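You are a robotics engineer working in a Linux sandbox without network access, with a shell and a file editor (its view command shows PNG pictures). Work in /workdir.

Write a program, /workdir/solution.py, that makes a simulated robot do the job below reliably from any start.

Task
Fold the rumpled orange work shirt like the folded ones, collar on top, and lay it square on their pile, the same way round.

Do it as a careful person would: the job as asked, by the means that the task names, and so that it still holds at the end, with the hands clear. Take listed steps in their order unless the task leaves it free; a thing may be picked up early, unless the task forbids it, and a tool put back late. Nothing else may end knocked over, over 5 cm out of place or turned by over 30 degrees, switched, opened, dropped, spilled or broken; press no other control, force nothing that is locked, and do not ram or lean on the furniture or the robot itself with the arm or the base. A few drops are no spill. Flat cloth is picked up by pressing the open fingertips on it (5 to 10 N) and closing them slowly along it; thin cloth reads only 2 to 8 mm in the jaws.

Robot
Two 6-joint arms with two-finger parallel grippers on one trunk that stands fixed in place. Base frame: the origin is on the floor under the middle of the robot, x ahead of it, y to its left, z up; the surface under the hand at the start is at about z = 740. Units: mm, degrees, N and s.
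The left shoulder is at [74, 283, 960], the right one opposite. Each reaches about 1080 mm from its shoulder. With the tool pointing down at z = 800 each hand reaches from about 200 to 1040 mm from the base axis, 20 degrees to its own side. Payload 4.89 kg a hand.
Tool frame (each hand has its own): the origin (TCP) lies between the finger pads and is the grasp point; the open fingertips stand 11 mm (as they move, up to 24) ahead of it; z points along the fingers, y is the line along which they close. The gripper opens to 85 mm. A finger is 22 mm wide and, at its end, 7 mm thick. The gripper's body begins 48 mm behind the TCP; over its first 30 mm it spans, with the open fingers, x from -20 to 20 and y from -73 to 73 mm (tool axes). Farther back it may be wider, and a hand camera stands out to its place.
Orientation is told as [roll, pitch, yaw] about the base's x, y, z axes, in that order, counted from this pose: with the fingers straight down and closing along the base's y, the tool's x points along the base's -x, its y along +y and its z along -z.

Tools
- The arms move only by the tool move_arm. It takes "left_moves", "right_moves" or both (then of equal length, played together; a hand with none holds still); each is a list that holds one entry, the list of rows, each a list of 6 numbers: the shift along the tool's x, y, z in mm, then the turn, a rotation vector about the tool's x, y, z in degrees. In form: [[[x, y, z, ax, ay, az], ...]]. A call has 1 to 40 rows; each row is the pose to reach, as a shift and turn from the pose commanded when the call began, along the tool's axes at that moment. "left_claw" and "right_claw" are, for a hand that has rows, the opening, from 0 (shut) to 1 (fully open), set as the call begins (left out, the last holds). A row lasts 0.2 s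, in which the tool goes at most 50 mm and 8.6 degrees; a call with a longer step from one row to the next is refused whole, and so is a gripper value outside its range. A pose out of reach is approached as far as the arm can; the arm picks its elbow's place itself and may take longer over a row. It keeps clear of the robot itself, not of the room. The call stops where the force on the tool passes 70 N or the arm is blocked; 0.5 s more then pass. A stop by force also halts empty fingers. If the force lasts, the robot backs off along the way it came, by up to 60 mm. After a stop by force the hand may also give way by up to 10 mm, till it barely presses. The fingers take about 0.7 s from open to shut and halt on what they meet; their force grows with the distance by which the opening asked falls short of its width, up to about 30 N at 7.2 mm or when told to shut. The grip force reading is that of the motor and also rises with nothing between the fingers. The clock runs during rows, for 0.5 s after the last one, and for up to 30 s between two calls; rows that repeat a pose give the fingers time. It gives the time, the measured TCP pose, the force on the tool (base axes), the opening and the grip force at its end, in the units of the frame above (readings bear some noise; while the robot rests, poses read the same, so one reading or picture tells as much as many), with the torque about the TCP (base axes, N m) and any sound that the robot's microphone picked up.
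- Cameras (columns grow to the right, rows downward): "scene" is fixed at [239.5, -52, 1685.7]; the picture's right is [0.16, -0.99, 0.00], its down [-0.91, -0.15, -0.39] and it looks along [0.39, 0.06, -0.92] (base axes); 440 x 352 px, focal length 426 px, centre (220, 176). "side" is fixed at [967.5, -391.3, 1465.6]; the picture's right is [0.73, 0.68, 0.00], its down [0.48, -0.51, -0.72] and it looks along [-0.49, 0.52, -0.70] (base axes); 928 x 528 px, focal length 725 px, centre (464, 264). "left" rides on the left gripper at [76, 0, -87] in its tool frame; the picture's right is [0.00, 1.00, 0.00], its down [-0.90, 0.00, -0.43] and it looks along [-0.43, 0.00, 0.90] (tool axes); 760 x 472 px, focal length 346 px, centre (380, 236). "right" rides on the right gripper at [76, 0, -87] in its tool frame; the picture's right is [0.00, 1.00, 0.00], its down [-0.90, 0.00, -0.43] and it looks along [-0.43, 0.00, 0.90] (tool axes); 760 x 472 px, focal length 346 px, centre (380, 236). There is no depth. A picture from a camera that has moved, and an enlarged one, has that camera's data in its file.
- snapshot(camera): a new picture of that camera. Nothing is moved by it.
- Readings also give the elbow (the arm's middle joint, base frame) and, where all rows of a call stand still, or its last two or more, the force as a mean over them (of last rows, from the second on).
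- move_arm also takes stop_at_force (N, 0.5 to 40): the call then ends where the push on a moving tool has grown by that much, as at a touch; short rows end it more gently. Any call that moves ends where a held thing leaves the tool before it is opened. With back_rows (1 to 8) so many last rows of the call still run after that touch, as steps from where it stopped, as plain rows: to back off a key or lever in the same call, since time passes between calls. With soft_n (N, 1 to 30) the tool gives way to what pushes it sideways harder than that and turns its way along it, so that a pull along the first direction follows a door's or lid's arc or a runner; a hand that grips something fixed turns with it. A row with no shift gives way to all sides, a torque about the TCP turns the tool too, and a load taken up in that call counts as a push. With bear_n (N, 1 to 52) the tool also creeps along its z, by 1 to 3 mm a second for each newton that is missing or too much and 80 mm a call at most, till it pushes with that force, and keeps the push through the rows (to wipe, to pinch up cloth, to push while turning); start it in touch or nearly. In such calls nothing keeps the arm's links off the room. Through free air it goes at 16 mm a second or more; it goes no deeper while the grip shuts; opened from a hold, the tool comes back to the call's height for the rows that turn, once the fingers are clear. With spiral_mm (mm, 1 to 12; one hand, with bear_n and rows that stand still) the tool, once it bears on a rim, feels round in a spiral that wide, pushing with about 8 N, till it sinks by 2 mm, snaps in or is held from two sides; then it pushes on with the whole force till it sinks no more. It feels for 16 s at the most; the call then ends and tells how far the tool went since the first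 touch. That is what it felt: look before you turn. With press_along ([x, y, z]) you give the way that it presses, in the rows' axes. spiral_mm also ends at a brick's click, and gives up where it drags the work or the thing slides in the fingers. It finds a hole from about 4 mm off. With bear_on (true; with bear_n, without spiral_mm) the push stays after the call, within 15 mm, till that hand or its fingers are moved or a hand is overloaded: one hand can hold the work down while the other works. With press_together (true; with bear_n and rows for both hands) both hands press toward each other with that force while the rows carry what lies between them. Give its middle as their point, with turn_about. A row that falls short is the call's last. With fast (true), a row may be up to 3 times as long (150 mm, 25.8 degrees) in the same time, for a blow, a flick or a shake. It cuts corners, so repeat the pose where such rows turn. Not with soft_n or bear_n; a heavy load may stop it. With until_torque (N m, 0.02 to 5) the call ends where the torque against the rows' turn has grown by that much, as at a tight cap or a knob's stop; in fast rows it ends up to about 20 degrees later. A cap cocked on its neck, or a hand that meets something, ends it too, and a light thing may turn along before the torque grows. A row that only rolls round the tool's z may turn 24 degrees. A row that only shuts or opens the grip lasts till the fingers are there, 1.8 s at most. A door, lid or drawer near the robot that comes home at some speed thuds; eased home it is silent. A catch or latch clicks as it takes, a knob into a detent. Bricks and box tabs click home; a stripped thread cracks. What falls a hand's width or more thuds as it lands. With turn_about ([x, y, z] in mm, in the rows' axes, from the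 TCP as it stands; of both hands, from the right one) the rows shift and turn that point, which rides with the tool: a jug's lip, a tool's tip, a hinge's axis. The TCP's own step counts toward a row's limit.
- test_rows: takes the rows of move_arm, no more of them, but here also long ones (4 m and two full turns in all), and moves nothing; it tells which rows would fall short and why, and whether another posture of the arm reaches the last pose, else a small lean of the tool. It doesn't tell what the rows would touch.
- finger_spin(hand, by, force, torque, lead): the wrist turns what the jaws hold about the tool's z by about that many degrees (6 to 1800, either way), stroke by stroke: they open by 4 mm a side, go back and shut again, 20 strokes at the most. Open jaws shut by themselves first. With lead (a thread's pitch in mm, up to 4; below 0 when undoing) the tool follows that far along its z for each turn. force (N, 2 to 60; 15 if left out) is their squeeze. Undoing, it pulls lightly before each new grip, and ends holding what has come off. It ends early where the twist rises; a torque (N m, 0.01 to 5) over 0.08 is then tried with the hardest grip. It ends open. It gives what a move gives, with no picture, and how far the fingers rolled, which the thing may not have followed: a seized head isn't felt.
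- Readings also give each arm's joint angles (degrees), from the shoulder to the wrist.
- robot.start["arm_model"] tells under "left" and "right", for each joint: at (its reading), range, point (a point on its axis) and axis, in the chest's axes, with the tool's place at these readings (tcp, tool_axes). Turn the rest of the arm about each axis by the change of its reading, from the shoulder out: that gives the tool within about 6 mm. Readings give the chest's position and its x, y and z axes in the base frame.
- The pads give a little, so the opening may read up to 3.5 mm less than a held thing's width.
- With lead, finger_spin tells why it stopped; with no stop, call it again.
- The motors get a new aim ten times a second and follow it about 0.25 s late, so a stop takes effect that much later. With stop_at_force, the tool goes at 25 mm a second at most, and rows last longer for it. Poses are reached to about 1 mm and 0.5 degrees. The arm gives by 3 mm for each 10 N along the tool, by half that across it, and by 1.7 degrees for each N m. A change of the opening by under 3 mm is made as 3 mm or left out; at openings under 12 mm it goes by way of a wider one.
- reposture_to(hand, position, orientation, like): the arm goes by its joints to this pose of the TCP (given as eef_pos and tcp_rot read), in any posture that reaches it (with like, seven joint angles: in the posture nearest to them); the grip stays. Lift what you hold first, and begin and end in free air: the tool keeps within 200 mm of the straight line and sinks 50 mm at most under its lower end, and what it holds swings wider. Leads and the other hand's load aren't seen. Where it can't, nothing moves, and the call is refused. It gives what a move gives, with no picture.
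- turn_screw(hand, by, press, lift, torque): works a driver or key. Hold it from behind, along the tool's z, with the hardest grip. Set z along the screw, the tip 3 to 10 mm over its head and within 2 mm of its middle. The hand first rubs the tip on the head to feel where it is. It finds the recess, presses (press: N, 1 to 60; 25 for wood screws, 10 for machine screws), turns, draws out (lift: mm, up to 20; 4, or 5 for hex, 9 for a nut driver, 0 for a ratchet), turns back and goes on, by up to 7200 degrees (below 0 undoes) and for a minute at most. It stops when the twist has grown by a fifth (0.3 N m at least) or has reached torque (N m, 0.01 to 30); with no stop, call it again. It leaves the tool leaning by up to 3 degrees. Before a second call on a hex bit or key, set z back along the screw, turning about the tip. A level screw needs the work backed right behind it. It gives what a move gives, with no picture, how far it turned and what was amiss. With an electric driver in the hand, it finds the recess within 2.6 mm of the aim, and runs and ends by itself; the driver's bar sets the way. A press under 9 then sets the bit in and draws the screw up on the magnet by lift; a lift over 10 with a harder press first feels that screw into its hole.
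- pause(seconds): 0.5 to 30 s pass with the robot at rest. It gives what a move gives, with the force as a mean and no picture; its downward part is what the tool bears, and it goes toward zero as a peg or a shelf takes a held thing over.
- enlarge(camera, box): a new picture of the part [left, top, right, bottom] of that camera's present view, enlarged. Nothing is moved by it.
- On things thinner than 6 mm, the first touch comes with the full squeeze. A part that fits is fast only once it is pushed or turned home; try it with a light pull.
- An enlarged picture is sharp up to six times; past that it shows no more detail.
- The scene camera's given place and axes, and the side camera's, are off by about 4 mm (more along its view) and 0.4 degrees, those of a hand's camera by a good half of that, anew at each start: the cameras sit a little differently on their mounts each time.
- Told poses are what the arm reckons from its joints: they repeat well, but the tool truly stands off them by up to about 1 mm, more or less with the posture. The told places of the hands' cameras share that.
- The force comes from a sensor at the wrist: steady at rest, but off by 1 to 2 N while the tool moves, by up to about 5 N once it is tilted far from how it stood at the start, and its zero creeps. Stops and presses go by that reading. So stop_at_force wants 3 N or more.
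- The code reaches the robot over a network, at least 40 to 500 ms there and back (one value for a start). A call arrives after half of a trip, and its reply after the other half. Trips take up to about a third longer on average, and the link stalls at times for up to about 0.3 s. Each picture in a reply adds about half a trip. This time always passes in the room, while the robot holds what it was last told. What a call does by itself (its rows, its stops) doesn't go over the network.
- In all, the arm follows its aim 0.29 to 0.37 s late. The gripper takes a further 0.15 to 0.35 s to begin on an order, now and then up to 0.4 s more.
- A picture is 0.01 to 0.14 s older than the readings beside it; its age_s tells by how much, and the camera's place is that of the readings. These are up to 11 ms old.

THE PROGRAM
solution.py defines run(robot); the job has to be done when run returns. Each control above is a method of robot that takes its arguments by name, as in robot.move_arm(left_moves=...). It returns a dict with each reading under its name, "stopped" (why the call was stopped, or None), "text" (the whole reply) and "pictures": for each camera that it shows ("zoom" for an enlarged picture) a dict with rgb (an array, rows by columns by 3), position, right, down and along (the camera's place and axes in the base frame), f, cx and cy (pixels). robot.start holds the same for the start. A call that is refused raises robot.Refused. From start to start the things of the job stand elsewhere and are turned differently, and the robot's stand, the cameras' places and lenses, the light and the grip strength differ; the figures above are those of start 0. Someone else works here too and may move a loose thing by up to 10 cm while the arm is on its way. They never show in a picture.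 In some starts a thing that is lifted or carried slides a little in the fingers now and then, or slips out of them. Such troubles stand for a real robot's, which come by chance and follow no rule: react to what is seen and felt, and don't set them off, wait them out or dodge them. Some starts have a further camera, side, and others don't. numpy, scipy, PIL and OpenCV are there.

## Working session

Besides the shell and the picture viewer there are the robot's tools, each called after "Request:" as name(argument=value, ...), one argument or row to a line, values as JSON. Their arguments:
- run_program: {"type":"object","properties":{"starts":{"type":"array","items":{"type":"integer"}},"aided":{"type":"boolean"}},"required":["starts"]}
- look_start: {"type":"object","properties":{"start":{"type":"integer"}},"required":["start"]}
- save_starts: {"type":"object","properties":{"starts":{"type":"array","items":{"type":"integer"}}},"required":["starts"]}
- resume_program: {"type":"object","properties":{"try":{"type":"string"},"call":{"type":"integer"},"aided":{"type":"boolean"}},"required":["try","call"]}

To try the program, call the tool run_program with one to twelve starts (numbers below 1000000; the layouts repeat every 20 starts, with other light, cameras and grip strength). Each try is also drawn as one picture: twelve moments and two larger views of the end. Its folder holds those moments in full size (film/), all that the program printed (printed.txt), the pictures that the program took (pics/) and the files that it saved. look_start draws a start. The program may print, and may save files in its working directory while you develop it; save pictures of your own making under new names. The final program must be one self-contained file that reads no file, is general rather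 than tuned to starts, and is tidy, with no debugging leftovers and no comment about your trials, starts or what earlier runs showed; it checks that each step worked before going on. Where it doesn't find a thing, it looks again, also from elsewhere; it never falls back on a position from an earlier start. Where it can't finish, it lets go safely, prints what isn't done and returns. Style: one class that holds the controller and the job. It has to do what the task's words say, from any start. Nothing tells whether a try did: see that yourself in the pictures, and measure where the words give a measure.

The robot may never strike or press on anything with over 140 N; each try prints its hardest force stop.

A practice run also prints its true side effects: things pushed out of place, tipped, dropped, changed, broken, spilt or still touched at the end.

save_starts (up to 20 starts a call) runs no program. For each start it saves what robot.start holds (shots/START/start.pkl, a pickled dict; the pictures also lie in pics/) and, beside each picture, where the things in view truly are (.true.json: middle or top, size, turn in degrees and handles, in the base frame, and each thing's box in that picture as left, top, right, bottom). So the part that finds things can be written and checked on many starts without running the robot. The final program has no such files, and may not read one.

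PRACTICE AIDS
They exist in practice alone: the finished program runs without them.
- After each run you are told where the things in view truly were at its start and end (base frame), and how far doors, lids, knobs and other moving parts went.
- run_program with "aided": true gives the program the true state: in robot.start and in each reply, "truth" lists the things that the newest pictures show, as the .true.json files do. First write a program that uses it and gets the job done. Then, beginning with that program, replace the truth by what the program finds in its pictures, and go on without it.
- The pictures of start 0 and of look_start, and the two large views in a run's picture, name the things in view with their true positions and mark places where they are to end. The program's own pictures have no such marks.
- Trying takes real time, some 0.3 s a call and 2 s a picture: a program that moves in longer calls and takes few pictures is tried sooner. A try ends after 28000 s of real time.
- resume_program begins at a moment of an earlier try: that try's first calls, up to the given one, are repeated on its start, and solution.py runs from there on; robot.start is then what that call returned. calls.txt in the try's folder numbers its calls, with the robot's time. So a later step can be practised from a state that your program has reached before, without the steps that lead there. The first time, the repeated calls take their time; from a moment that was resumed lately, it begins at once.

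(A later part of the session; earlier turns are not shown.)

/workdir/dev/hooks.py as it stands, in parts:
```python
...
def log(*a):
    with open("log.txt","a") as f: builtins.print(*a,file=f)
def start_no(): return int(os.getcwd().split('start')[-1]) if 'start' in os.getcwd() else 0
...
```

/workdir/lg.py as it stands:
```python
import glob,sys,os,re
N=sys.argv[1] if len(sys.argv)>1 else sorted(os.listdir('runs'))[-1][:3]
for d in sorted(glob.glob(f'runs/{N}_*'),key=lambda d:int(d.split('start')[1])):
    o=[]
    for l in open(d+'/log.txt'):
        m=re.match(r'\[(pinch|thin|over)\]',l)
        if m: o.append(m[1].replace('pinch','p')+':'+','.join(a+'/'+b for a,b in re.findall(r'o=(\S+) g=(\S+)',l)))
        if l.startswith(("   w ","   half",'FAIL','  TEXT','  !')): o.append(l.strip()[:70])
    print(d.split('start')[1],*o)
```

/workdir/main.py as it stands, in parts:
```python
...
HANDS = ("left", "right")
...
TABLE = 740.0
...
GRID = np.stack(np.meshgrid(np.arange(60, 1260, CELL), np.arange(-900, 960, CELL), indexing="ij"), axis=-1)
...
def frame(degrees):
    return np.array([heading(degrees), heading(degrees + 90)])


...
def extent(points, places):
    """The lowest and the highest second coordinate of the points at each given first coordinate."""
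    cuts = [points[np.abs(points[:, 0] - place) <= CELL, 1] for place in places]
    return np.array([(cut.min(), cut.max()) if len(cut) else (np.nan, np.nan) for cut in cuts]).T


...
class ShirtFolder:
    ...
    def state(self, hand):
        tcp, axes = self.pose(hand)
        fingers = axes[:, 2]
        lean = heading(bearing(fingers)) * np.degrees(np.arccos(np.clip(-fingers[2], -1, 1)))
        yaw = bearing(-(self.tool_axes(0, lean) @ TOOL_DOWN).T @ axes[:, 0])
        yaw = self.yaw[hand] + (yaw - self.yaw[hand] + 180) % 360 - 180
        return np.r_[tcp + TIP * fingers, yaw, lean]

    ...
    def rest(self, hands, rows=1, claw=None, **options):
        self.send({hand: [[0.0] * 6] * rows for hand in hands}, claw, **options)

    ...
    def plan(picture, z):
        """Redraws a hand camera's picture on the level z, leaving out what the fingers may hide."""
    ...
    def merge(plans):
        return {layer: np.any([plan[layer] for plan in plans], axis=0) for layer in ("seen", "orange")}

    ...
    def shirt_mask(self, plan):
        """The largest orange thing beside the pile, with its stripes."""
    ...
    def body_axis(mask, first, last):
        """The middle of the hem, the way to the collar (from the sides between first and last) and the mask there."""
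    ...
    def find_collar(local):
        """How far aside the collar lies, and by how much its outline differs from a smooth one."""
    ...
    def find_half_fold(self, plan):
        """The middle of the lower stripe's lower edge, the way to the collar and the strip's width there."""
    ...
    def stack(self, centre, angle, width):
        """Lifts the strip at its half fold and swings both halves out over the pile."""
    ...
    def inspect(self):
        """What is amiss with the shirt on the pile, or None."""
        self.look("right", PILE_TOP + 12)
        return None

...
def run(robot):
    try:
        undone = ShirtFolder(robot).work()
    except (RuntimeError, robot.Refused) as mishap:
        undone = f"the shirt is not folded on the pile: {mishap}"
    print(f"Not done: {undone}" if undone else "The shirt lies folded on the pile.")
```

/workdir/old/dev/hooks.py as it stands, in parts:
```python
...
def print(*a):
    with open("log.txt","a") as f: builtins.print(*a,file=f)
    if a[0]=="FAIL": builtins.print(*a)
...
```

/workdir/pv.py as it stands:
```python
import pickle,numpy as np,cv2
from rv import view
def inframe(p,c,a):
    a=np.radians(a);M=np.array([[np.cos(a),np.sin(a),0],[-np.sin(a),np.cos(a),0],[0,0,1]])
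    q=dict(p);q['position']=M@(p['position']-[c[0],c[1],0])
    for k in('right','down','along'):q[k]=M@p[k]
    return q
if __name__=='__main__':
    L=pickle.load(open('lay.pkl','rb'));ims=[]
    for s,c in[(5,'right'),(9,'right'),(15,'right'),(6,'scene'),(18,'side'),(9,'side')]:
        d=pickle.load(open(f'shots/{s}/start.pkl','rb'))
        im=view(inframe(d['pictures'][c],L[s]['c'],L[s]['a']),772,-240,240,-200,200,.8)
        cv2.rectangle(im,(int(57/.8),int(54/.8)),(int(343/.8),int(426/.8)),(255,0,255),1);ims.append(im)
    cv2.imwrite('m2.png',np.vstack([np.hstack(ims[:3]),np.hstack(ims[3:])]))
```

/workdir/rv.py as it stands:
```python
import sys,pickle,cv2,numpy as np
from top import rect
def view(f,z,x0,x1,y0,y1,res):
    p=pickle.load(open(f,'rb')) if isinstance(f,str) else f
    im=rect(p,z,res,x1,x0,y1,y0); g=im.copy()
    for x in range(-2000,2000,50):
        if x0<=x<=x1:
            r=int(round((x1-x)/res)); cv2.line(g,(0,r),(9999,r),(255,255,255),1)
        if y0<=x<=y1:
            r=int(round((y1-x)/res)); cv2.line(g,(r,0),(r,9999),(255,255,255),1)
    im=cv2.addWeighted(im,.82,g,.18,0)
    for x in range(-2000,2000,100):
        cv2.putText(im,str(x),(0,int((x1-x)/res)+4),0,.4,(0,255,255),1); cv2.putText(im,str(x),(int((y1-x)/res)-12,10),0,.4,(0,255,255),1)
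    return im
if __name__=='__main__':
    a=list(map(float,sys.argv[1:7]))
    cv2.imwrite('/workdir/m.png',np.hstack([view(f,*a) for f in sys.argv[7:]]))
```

View /workdir/m.png

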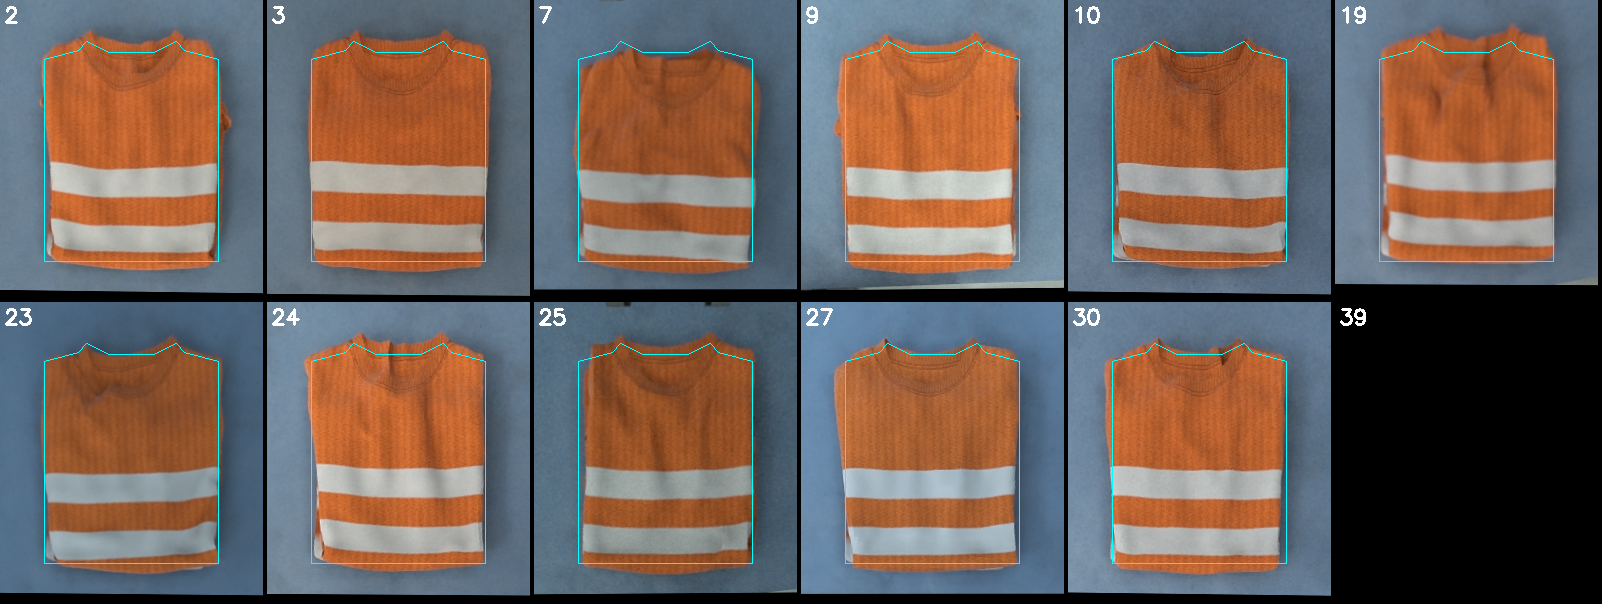

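```bash
cd /workdir && ls runs/018_start116 runs/018_start116/film; tail -22 runs/018_start116/calls.txt | cut -c1-110; for s in 101 102 104 106 108 112 113 114 115 116 117 119; do echo $s $(ls runs/018_start$s/pics | grep -c side); done; cat sheet.py; python3 - <<'E'
import cv2,glob,pickle,numpy as np
ims=[]
for d in sorted(glob.glob('runs/018_*')):
    p=pickle.load(open(glob.glob(d+'/*over_right.pkl')[0],'rb'));im=cv2.resize(p['rgb'][...,::-1],None,fx=.6,fy=.6,interpolation=cv2.INTER_AREA);cv2.putText(im,d[-3:],(4,22),0,.7,(255,255,255),2);ims.append(im)
cv2.imwrite('m.png',np.vstack([np.hstack(ims[i:i+3]) for i in range(0,12,3)]))
E
```

```text
runs/018_start116:
calls.txt
film
film.png
log.txt
p01_survey_left.pkl
p02_survey_right.pkl
p03_pile_right.pkl
p04_hem_left.pkl
p05_hem_right.pkl
p06_flat_left.pkl
p07_flat_right.pkl
p08_strip_left.pkl
p09_strip_right.pkl
p10_pile_right.pkl
p11_over_right.pkl
p12_end_right.pkl
pics
printed.txt
solution.py

runs/018_start116/film:
00_0s.png
01_12s.png
02_29s.png
03_42s.png
04_53s.png
05_66s.png
06_73s.png
07_85s.png
08_97s.png
09_113s.png
10_135s.png
11_150s.png
43 99.3 s move_arm
44 100.8 s move_arm
45 103.5 s move_arm
46 104.0 s snapshot
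47 104.8 s snapshot
48 108.4 s move_arm
49 108.8 s snapshot
50 113.5 s move_arm
51 115.5 s move_arm
52 117.1 s move_arm
53 118.4 s move_arm
54 124.5 s move_arm
55 126.6 s move_arm
56 128.9 s move_arm
57 134.5 s move_arm
58 135.0 s snapshot
59 137.2 s move_arm
60 139.5 s move_arm
61 143.7 s move_arm
62 145.9 s move_arm
63 149.6 s move_arm
64 150.0 s snapshot
101 2
102 2
104 2
106 2
108 2
112 2
113 2
114 2
115 2
116 2
117 2
119 2
import sys,cv2,numpy as np,glob,os
# usage: sheet.py cols width files...
cols=int(sys.argv[1]);w=int(sys.argv[2]);fs=sys.argv[3:]
ims=[]
for f in fs:
    im=cv2.imread(f); im=cv2.resize(im,(w,int(im.shape[0]*w/im.shape[1])),interpolation=cv2.INTER_AREA if w<im.shape[1] else cv2.INTER_CUBIC)
    cv2.putText(im,os.path.basename(f)[:-4],(4,16),0,0.55,(0,255,255),1,cv2.LINE_AA); ims.append(im)
rows=[]
for i in range(0,len(ims),cols):
    r=ims[i:i+cols];h=max(x.shape[0] for x in r)
    r=[np.pad(x,((0,h-x.shape[0]),(0,0),(0,0))) for x in r]+[np.zeros((h,w,3),'u1')]*(cols-len(r))
    rows.append(np.hstack(r))
cv2.imwrite('/workdir/m.png',np.vstack(rows))
```

View /workdir/m.png

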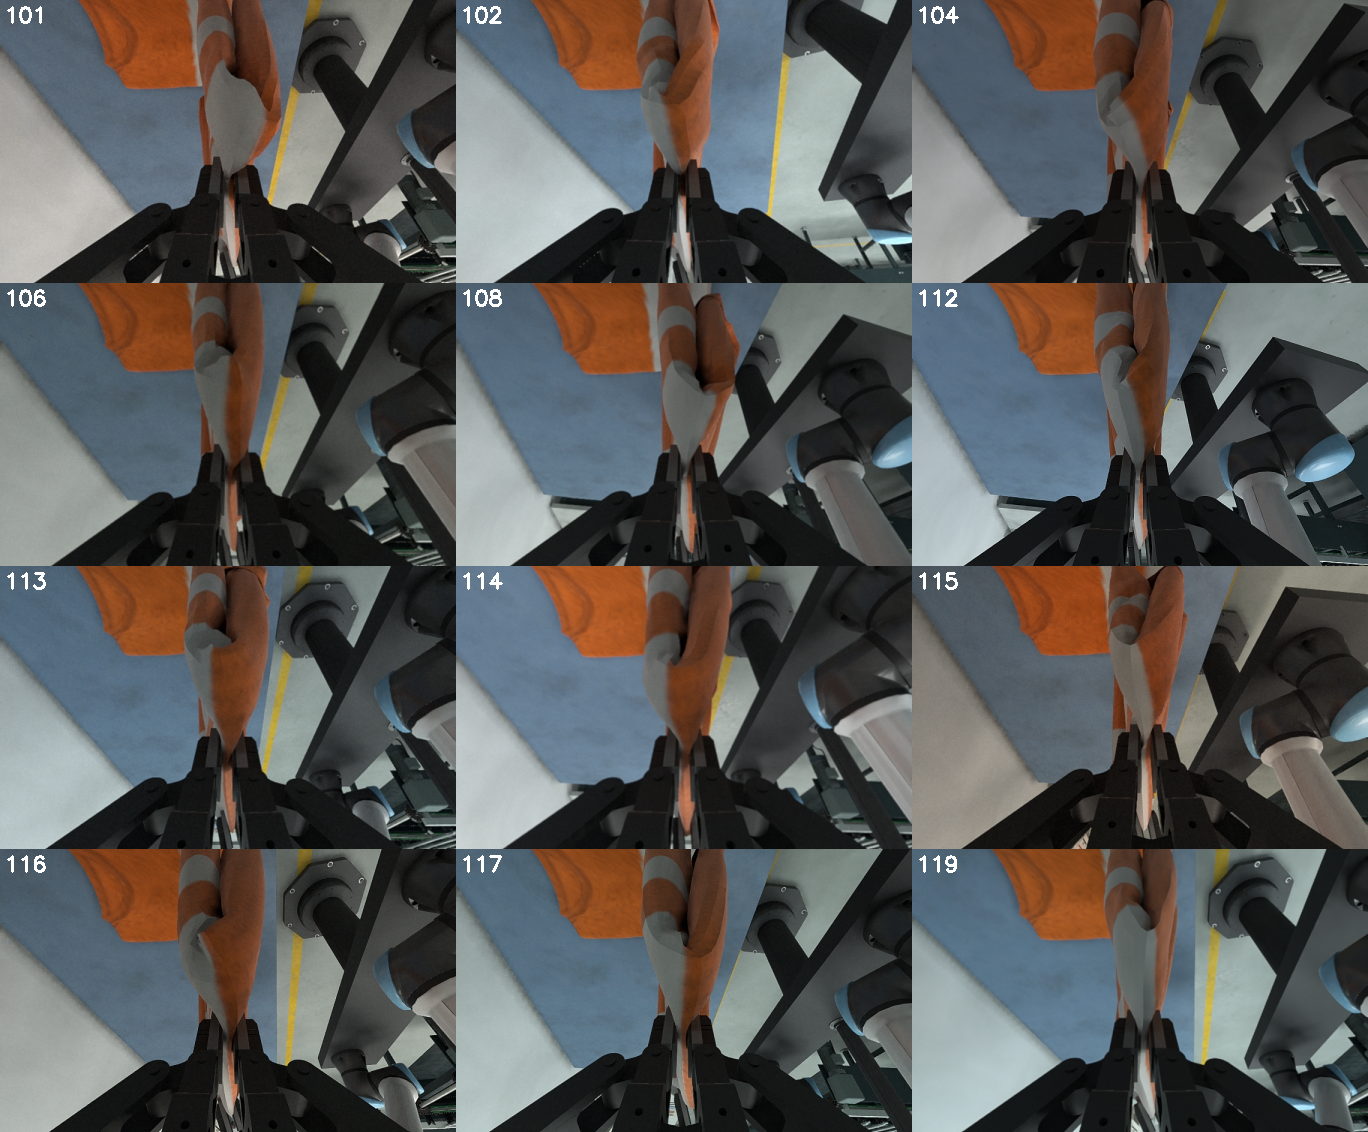

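```bash
cd /workdir && cat > dev/res.py <<'E'

import glob
class Res(Hooks):
    SRC='018'
    def load(s,tag):
        d=f'/workdir/runs/{s.SRC}_start{start_no()}'
        ps=[pickle.load(open(f,'rb')) for f in sorted(glob.glob(f'{d}/p*_{tag}_*.pkl'))][-2:]
        vars(s).update(ps[-1]['me']);return ps
    def zoom(s,tag,centre,r=260,cams=('side',)):
        for c in cams:
            import json
            p=json.load(open(f'/workdir/runs/{s.SRC}_start{start_no()}/pics/000_{c}.json'))
            p=s.cam(c);v=np.array(centre)-p['position'];d=v@p['along']
            u,w=p['cx']+p['f']*(v@p['right'])/d,p['cy']+p['f']*(v@p['down'])/d;q=p['f']*r/d
            H,W=p['rgb'].shape[:2]
            b=[int(max(u-q,0)),int(max(w-q,0)),int(min(u+q,W)),int(min(w+q,H))]
            try: z=s.robot.enlarge(camera=c,box=b)['pictures']['zoom']
            except Exception as e: log('zoom',e);continue
            s.n+=1;cv2.imwrite(f'z{s.n:02d}_{tag}.png',z['rgb'][...,::-1])
    C={}
    def cam(s,c):
        if c not in s.C: s.C[c]=s.robot.snapshot(camera=c)['pictures'][c]
        return s.C[c]
E
cat > dev/g3.py <<'E'

class X(Res):
    def carry(s,keys,claw=None):
        if len(keys)==3 and keys[0][0]==1.8:
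            for i,k in enumerate(keys):
                super().carry([k]);s.rest(HANDS,4);s.zoom(f'c{i}',(s.state('left')+s.state('right'))[:3]/2-[0,0,190])
        else: super().carry(keys,claw)
    def work(s):
        ps=s.load('strip');plan=s.merge([s.plan(p,TABLE+10) for p in ps])
        s.stack(*s.find_half_fold(plan));s.inspect();s.zoom('end',np.r_[s.pile,790])
ShirtFolder=X
E
cat > mk.sh <<'E'
#!/bin/bash
cd /workdir; if [ "$1" = final ]; then cp main.py solution.py; else cat main.py dev/hooks.py dev/res.py dev/$1.py > solution.py; fi; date
E
sed -i '/import json$/d;/p=json.load(open(f.\/workdir\/runs/d' dev/res.py
for s in 101 102 104 108 112 116 117; do python3 -c "
import json;j=json.load(open('runs/018_start$s/pics/000_side.json'));print($s,{k:v for k,v in j.items() if k in('position','along','looks_along','pos')} or j)"; done; ./mk.sh g3
```

```text
101 {'position': [1012.8, 492.9, 1310.4], 'along': [-0.6687, -0.5534, -0.4966]}
102 {'position': [979.1, 419.7, 1388.5], 'along': [-0.6511, -0.4244, -0.6292]}
104 {'position': [1077.9, 296.9, 1332.2], 'along': [-0.6852, -0.4242, -0.592]}
108 {'position': [976.8, -373.6, 1434.2], 'along': [-0.553, 0.5567, -0.6199]}
112 {'position': [960.4, 417.1, 1426.9], 'along': [-0.5728, -0.5117, -0.6404]}
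116 {'position': [958.5, -452.0, 1387.0], 'along': [-0.532, 0.5942, -0.6032]}
117 {'position': [985.6, -284.7, 1446.2], 'along': [-0.6019, 0.43, -0.6729]}
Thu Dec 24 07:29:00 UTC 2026
```

Request:
resume_program(
  try="018_start116",
  call=47,
)

```text
start 116: the program ran to its end; ended at 160 s after 27 calls; force stops 0; side effects: none; picture: runs/019_start116/film.png
truly, at the start (base frame, mm): orange work shirt middle [603.0, -23.0, 759.0], its own corners (two of the hem, then the upper outer ends) [[883.0, 234.0, 742.0], [841.0, -254.0, 742.0], [543.0, -173.0, 741.0], [409.0, 149.0, 741.0]], the middle of its top edge [461.0, -170.0, 747.0], 52% lying open; folded work shirt middle [645.0, -483.0, 769.0], turned -99.0 degrees; folded work shirt middle [649.0, -480.0, 749.0], turned -102.0 degrees
truly, at the end (base frame, mm): orange work shirt middle [639.0, -487.0, 793.0], its own corners (two of the hem, then the upper outer ends) [[807.0, -421.0, 802.0], [761.0, -605.0, 790.0], [737.0, -515.0, 798.0], [739.0, -504.0, 797.0]], the middle of its top edge [803.0, -505.0, 781.0], 29% lying open
The shirt lies folded on the pile.
```

```bash
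cd /workdir; python3 sheet.py 4 400 runs/019_start116/z*.png
```

```text
(no output)
```

View /workdir/m.png

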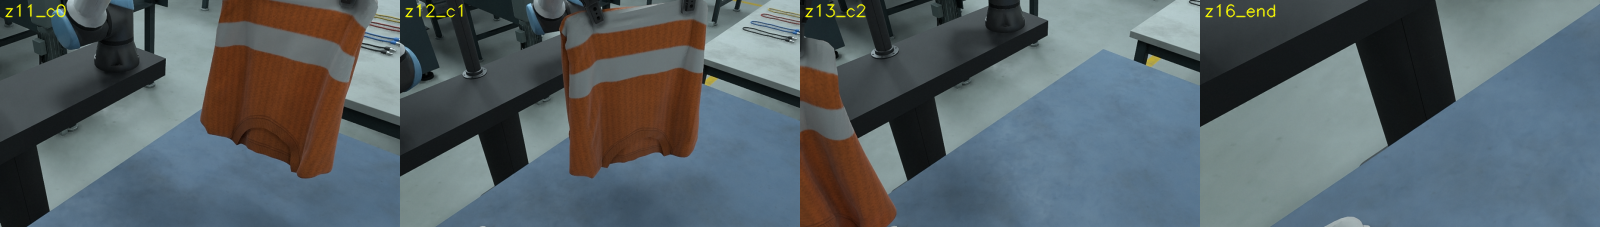

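```bash
cd /workdir && python3 - <<'E'
import cv2,glob,numpy as np
a=[cv2.imread(f) for f in sorted(glob.glob('runs/019_start116/z*.png'))[:2]]
print(a[0].shape)
W=a[0].shape[1]
import subprocess
subprocess.run('python3 all.py 019 end 1 %d'%a[0].shape[0],shell=True)
e=cv2.imread('m.png')[:a[0].shape[0]]
cv2.imwrite('m.png',np.hstack([cv2.convertScaleAbs(a[0][:,int(W*.45):],alpha=1.7),cv2.convertScaleAbs(a[1][:,int(W*.33):int(W*.85)],alpha=1.7),e]))
E
```

```text
(528, 928, 3)
```

View /workdir/m.png

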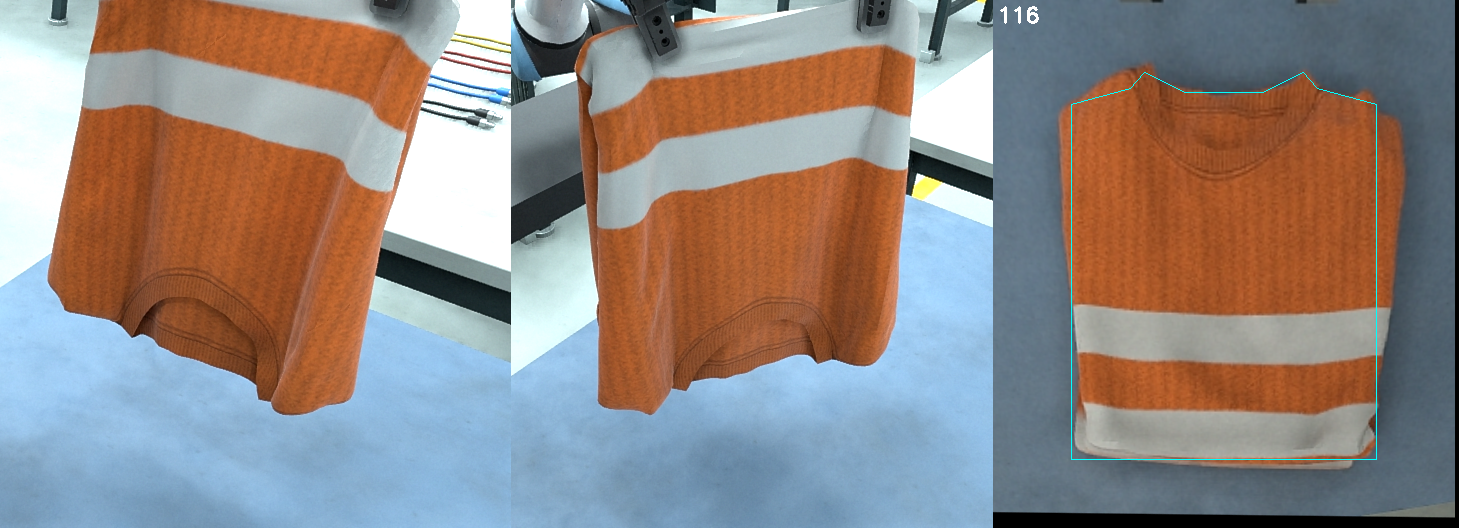

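```bash
cd /workdir && tail -32 runs/015_start0/solution.py | cut -c1-220; grep -n "def find_half_line" -A18 old/dev/see.py; python3 lg.py 015 | cut -c1-150; python3 all.py 015 end 6 300
```

```text
    return round(m[0]),m[1],m[2],round(Dl),round(Dr),round(min(ql,qr)),round(low-740),round(own)
class Hooks:
    n=0;t0=time.time();tr=None;loud=False
    def start_no(s): return int(os.getcwd().split('start')[-1]) if 'start' in os.getcwd() else 0
    def check(s,poses):
        n=len(next(iter(poses.values())));P={h:poses.get(h,[s.pose(h)]*n) for h in HANDS}
        Q6.update(left=0,right=0);C=[clear(a,b) for a,b in zip(P['left'],P['right'])];m=min(C);D=max(max(c[3:5]) for c in C);q,low,own=[min(c[i] for c in C) for i in(5,6,7)]
        if s.loud or m[0]<50 or D>806 or q<25 or low<55 or own<30 or max(Q6.values())>171: print('  CLEAR',m[:3],f'row {C.index(m)}/{n} D',max(c[3] for c in C),max(c[4] for c in C),'q5',q,'low',low,'own',own,'q6',*np.rou
    def call(s,rows,claw=None,**o):
        super().call(rows,claw,**o)
        odd=[l for l in s.reading['text'].split('\n') if not l.startswith(('left_','right_','chest','time_s','left joints','right joints'))]
        if odd: print('  TEXT',s.reading['time_s'],odd)
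    def log(s,tag=''):
        l=s.reading
        print(f"[{tag}] t={l['time_s']} real={time.time()-s.t0:.0f}",*(f"| {s.state(h)[:3].round().astype(int).tolist()} o={l[h+'_opening']} g={l[h+'_finger_force']:.0f}".replace(', ',',') for h in HANDS))
    def shirt(s): return [t for t in s.tr if t['name'].startswith('orange')][0]
    def truth(s):
        if not s.tr or not [t for t in s.tr if t['name'][0]=='o']: return
        print('   T',*(f"{k}={np.array(v).astype(int).tolist()}".replace(' ','') for k,v in s.shirt().items() if k in('own_corners','neck','top_z')))
    def snap(s,cam,name=''):
        r=s.robot.snapshot(camera=cam);p=r['pictures'][cam];s.tr=r.get('truth') or s.tr;s.n+=1
        pickle.dump(dict(p,truth=r.get('truth')),open(f"p{s.n:02d}_{name}_{cam}.pkl",'wb'))
        return p
class X(Hooks,Job):
  def job(c):
    n=c.start_no()
    c.spread(c.survey(),[135,175][n%2]);c.fold_sides()
    c.stack([(0,368),(0,385),(0,270),(0,145),(-55,85)],[20,36,52][n//20%3])
def run(robot):
    np.set_printoptions(suppress=True,precision=1)
    try: X(robot).job()
    except LookupError as e: print('FAIL',e)
181:    def find_half_line(self, plan):
182-        mask = self.shirt_mask(plan)
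183-        origin, angle, local = self.body_axis(mask, -90, (60, 600))
184-        band = ((GRID[grow(mask & plan["seen"] & ~plan["orange"], -8)] - origin) @ frame(angle).T)
185-        places = np.arange(-90, 91, 10)
186-        slope, lower = fit_line(places, self.extent(band[band[:, 0] > 200, ::-1], places)[0] - 8)
187-        low, high = self.extent(local, lower + np.array([10, 20, 30])).mean(axis=1)
188-        e = self.extent(local, [30, 150, 300, 470, 610])
189-        print('   strip', origin.round(), round(angle, 1), 'band', round(lower), round(np.degrees(slope), 1), 'len', round(local[:, 0].max()), 'w', np.ptp(e, axis=0).round(), 'mid', e.mean(axis=0).round(), 'collar', np.round(self.find_collar(local), 1))
190-        return origin + np.array([lower, (low + high) / 2]) @ frame(angle), angle, high - low, local[:, 0].max() - lower
191-FOLD_AT=128Traceback (most recent call last):
  File "/workdir/lg.py", line 5, in <module>
    for l in open(d+'/log.txt'):
             ~~~~^^^^^^^^^^^^^^
FileNotFoundError: [Errno 2] No such file or directory: 'runs/015_start0/log.txt'
```

View /workdir/m.png

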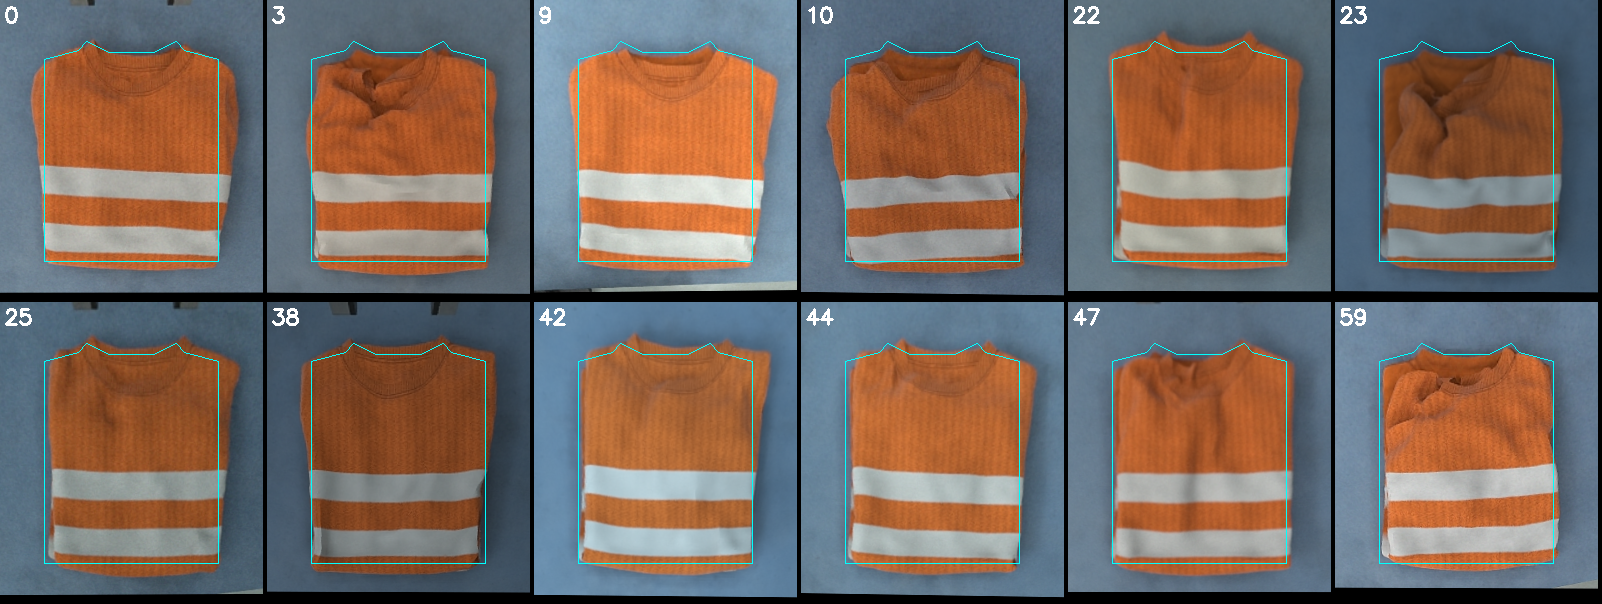

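```bash
cd /workdir && for s in 2 3 9 10 24 27; do echo "== $s"; grep -A12 "   strip" runs/016_start$s/log.txt | grep -E "strip|   T|pinch3|\[over" | cut -c1-210; done; python3 - <<'E'
import pickle,glob
p=pickle.load(open(glob.glob('/workdir/runs/016_start3/*end_right.pkl')[0],'rb'))
for t in p['truth']: print(t)
E
```

```text
== 2
   strip [676. 542.] -89.8 band 298 0.3 len 660 w [250. 254. 250. 256. 264.] mid [ 9. -1.  0.  1.  2.] collar [2.  3.6]
[pinch3] t=99.9 real=823 | [759,265,746] o=6.4 g=23 | [625,266,748] o=5.2 g=36
[over] t=107.7 real=928 | [721,-253,1210] o=6.0 g=21 | [685,-399,1209] o=5.2 g=36
   T top_z=1231 own_corners=[[735,-258,942],[673,-417,932],[706,-331,942],[740,-342,948]] neck=[754,-321,874]
   T top_z=824 own_corners=[[879,-249,793],[802,-498,785],[842,-395,785],[836,-387,795]] neck=[917,-392,781]
== 3
   strip [719. 540.] -89.4 band 294 0.1 len 663 w [264. 258. 244. 260. 258.] mid [ 6. -0. -1. -1.  3.] collar [6.  3.5]
[pinch3] t=97.6 real=1042 | [809,268,746] o=7.3 g=13 | [670,267,750] o=8.1 g=21
[over] t=105.2 real=1145 | [708,-348,1212] o=6.5 g=10 | [687,-500,1213] o=6.8 g=17
   T top_z=1235 own_corners=[[730,-351,942],[694,-498,935],[690,-429,947],[720,-470,963]] neck=[729,-419,871]
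   T top_z=824 own_corners=[[860,-341,781],[829,-542,794],[846,-476,780],[883,-420,782]] neck=[953,-475,781]
== 9
   strip [596. 532.] -88.3 band 294 1.2 len 657 w [262. 254. 238. 254. 258.] mid [12.  0. -4.  1.  2.] collar [0.  2.9]
[pinch3] t=107.3 real=916 | [682,261,746] o=6.7 g=14 | [552,259,748] o=7.2 g=16
[over] t=115.4 real=1009 | [368,-428,1210] o=6.4 g=14 | [365,-571,1213] o=6.4 g=13
   T top_z=1234 own_corners=[[389,-435,940],[381,-574,945],[321,-506,959],[399,-524,946]] neck=[376,-512,870]
   T top_z=824 own_corners=[[500,-374,793],[508,-612,788],[504,-525,784],[518,-455,781]] neck=[590,-516,781]
== 10
   strip [675. 534.] -89.4 band 306 0.9 len 657 w [250. 258. 252. 252. 258.] mid [10. -1.  0.  0.  4.] collar [-2.   3.7]
[pinch3] t=119.6 real=1039 | [757,249,745] o=4.3 g=38 | [627,249,748] o=5.0 g=38
[over] t=127.4 real=1157 | [620,-449,1208] o=4.3 g=38 | [633,-592,1213] o=4.3 g=38
   T top_z=1235 own_corners=[[644,-445,939],[640,-616,931],[598,-536,962],[661,-536,962]] neck=[636,-516,892]
   T top_z=827 own_corners=[[802,-395,792],[835,-618,789],[822,-531,783],[844,-506,790]] neck=[906,-518,781]
== 24
   strip [717. 530.] -88.5 band 282 1.5 len 649 w [256. 252. 228. 254. 250.] mid [ 7. -1. -1.  0.  2.] collar [0.  3.3]
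[pinch3] t=102.3 real=947 | [805,271,745] o=5.2 g=30 | [674,268,749] o=6.4 g=26
[over] t=110.0 real=1054 | [669,-356,1194] o=4.8 g=28 | [690,-501,1195] o=5.2 g=41
   T top_z=1221 own_corners=[[667,-368,918],[692,-495,925],[672,-448,940],[720,-440,925]] neck=[717,-413,854]
   T top_z=822 own_corners=[[810,-312,783],[808,-522,803],[816,-442,783],[839,-384,794]] neck=[913,-412,781]
== 27
   strip [661. 531.] -88.9 band 304 0.4 len 653 w [256. 250. 252. 252. 250.] mid [ 8.  1. -1. -0.  6.] collar [0. 4.]
[pinch3] t=118.2 real=1300 | [748,249,747] o=5.9 g=30 | [613,248,748] o=6.4 g=25
[over] t=126.5 real=1391 | [625,-457,1195] o=5.5 g=30 | [663,-603,1199] o=5.9 g=24
   T top_z=1222 own_corners=[[623,-479,918],[662,-607,905],[628,-534,939],[681,-567,948]] neck=[671,-517,871]
{'name': 'orange work shirt', 'centre': [756.0, -443.0, 795.0], 'corners': [[914.0, -607.0, 791.0], [957.0, -336.0, 785.0], [620.0, -293.0, 799.0], [574.0, -548.0, 798.0]], 'top_z': 824.0, 'own_corners': [[860.0, -341.0, 781.0], [829.0, -542.0, 794.0], [846.0, -476.0, 780.0], [883.0, -420.0, 782.0]], 'lies_open': 0.3, 'neck': [953.0, -475.0, 781.0]}
```

```bash
cd /workdir && cat > ms.py <<'E'
# measures strips and end outlines: python3 ms.py run
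import cv2,numpy as np,glob,sys,os,pickle
import main as S
L=pickle.load(open('lay.pkl','rb'))
N=sys.argv[1] if len(sys.argv)>1 and sys.argv[1]!='-' else sorted(os.listdir('runs'))[-1][:3]
F=S.ShirtFolder.__new__(S.ShirtFolder)
f=lambda a:' '.join('%4.0f'%v for v in a)
for d in sorted(glob.glob(f'runs/{N}_*'),key=lambda d:int(d.split('start')[1])):
    n=int(d.split('start')[1]);F.pile,F.pile_angle=np.array(L[n%20]['c'])[:2],L[n%20]['a']
    ld=lambda t,h:pickle.load(open(sorted(glob.glob(f'{d}/*_{t}_{h}.pkl'))[-1],'rb'))
    o=f'{n:4d}'
    try:
        pl=F.merge([F.plan(ld('strip',h),750) for h in S.HANDS]);m=F.shirt_mask(pl);og,a,loc=F.body_axis(m,60,600)
        top=loc[:,0].max();c=F.find_collar(loc)[0];e=S.extent(loc,[40,150,top-385,top-170,top-60])
        o+=f' len {top:.0f} w {f(np.ptp(e,axis=0))} collar {c:3.0f}'
        pl=F.plan(ld('end','right'),795);loc=(S.GRID[pl['orange']]-F.pile)@S.frame(F.pile_angle).T;loc=loc[(abs(loc)<230).all(1)]
        e=S.extent(loc,[-112,-20,40,90,125])
        o+=f' | L {f(e[1])} R {f(-e[0])} | max {loc[:,1].max():.0f} {-loc[:,1].min():.0f} far {loc[:,0].max():.0f}'
    except IndexError: pass
    print(o)
E
python3 ms.py 016; python3 ms.py 018; python3 ms.py 015
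```

```text
   2 len 660 w  254  254  258  258  264 collar   2 | L  111  117  138  142  143 R  142  144  157  141  138 | max 145 158 far 191
   3 len 663 w  264  258  256  260  258 collar   6 | L  137   87  144  141  138 R  136  143  143  146  147 | max 144 147 far 190
   7 len 670 w  256  262  264  254  260 collar   0 | L  134  143  141  134  135 R  138  139  146  148  137 | max 146 150 far 165
   9 len 657 w  258  254  256  254  258 collar   0 | L  137  142  155  150  145 R  131  136  134  132  133 | max 156 139 far 188
  10 len 657 w  248  258  256  252  256 collar  -2 | L  136  130  133  135  136 R  137  141  142  142  137 | max 137 143 far 177
  19 len 661 w  250  256  256  256  258 collar  -6 | L  133   35  132  134  134 R   89   89  143  144  141 | max 136 145 far 199
  23 len 652 w  254  260  262  258  256 collar   2 | L  133  140  142  139  138 R  114  143  145  140  143 | max 143 145 far 183
  24 len 649 w  258  252  252  254  256 collar   0 | L  131  123  138  144  144 R  129  133  136  134  134 | max 150 137 far 190
  25 len 653 w  264  264  262  258  258 collar   8 | L  129  127  128  128  128 R  143  139  138  138  142 | max 132 145 far 191
  27 len 653 w  250  250  252  252  254 collar  -2 | L  136  143  151  155  153 R  126  129  135  136  135 | max 155 137 far 179
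  30 len 663 w  262  250  252  256  256 collar  -4 | L  138  142  149  147  150 R  127  133  134  134  137 | max 150 138 far 180
  39
 101 len 674 w  246  244  244  254  262 collar   2 | L  134  141  150  155  159 R  128  133  137  141  138 | max 159 141 far 181
 102 len 649 w  228  236  246  248  256 collar   4 | L  133  137  144  153  159 R  135  143  143  145  147 | max 159 147 far 172
 104 len 669 w  248  248  252  252  264 collar   6 | L  133  132  136  138  140 R  138  145  150  150  152 | max 140 153 far 174
 106 len 661 w  230  236  238  250  264 collar   2 | L  140  137  143  145  146 R  126  127  134  137  140 | max 147 141 far 177
 108 len 676 w  250  252  252  256  262 collar   0 | L  122  135  133  141  131 R  132  140  138  146  151 | max 141 152 far 181
 112 len 682 w  250  246  250  254  260 collar   4 | L  137  145  157  157  150 R  132  134  138  145  148 | max 159 148 far 176
 113 len 656 w  248  252  252  256  264 collar   4 | L  133  138  141  138  137 R  131  138  146  148  147 | max 141 148 far 178
 114 len 664 w  248  254  254  254  260 collar   6 | L  132  132  132  134  137 R  136  148  154  157  157 | max 137 159 far 179
 115 len 665 w  234  240  244  252  258 collar  -4 | L  134  132  133  137  136 R  133  137  140  145  150 | max 138 152 far 182
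 116 len 661 w  236  254  254  258  268 collar   8 | L  131  138  143  147  146 R  140  156  165  171  178 | max 147 179 far 179
 117 len 669 w  248  248  252  256  256 collar   4 | L  132  138  145  149  149 R  135  146  153  151  158 | max 151 159 far 184
 119 len 659 w  244  250  252  252  258 collar  -6 | L  135  135  138  140  141 R  136  139  143  146  149 | max 141 149 far 170
   0 len 667 w  258  266  264  260  268 collar  -2 | L  140  146  153  159  149 R  146  159  168  165  161 | max 160 170 far 174
   3 len 672 w  264  264  260  258  262 collar   0 | L  131  142  146  131  130 R  144  153  151  156  149 | max 147 156 far 162
   9 len 679 w  264  268  266  252  252 collar   4 | L  133  140  145  152  149 R  147  154  166  176  161 | max 153 178 far 164
  10 len 669 w  242  264  266  250  246 collar  -2 | L  136  156  167  161  134 R  143  147  148  148  133 | max 168 150 far 162
  22 len 653 w  262  258  258  258  262 collar  -2 | L  133  107  134  140  143 R  139  147  155  157  163 | max 143 164 far 188
  23 len 650 w  258  258  260  258  262 collar  -2 | L  133  130  132  131  130 R  146  149  151  146  141 | max 134 152 far 159
  25 len 665 w  262  256  256  260  264 collar   4 | L  129  127  132  132  130 R  143  152  155  160  170 | max 132 172 far 185
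  38 len 670 w  258  256  256  256  258 collar  -4 | L  136  144  151  155  153 R  129  141  151  154  154 | max 156 156 far 184
  42 len 670 w  250  256  260  256  260 collar  -4 | L  135  131  133  134  134 R  137  146  150  159  165 | max 136 166 far 188
  44 len 668 w  252  256  258  254  262 collar  -4 | L  131  127  130  130  130 R  140  145  154  158  165 | max 132 165 far 178
  47 len 675 w  270  264  264  264  268 collar  -6 | L  136  133  135  137  135 R  146  147  146  148  149 | max 137 150 far 178
  59 len 668 w  258  264  260  262  272 collar  -6 | L  131  129  132  132  132 R  119  122  135  136  135 | max 134 148 far 167
```

```bash
cd /workdir && python3 - <<'E'
import cv2
im=cv2.imread('runs/018_start117/film.png');print(im.shape)
cv2.imwrite('m.png',im[int(im.shape[0]*.55):])
E
```

```text
(1000, 1280, 3)
```

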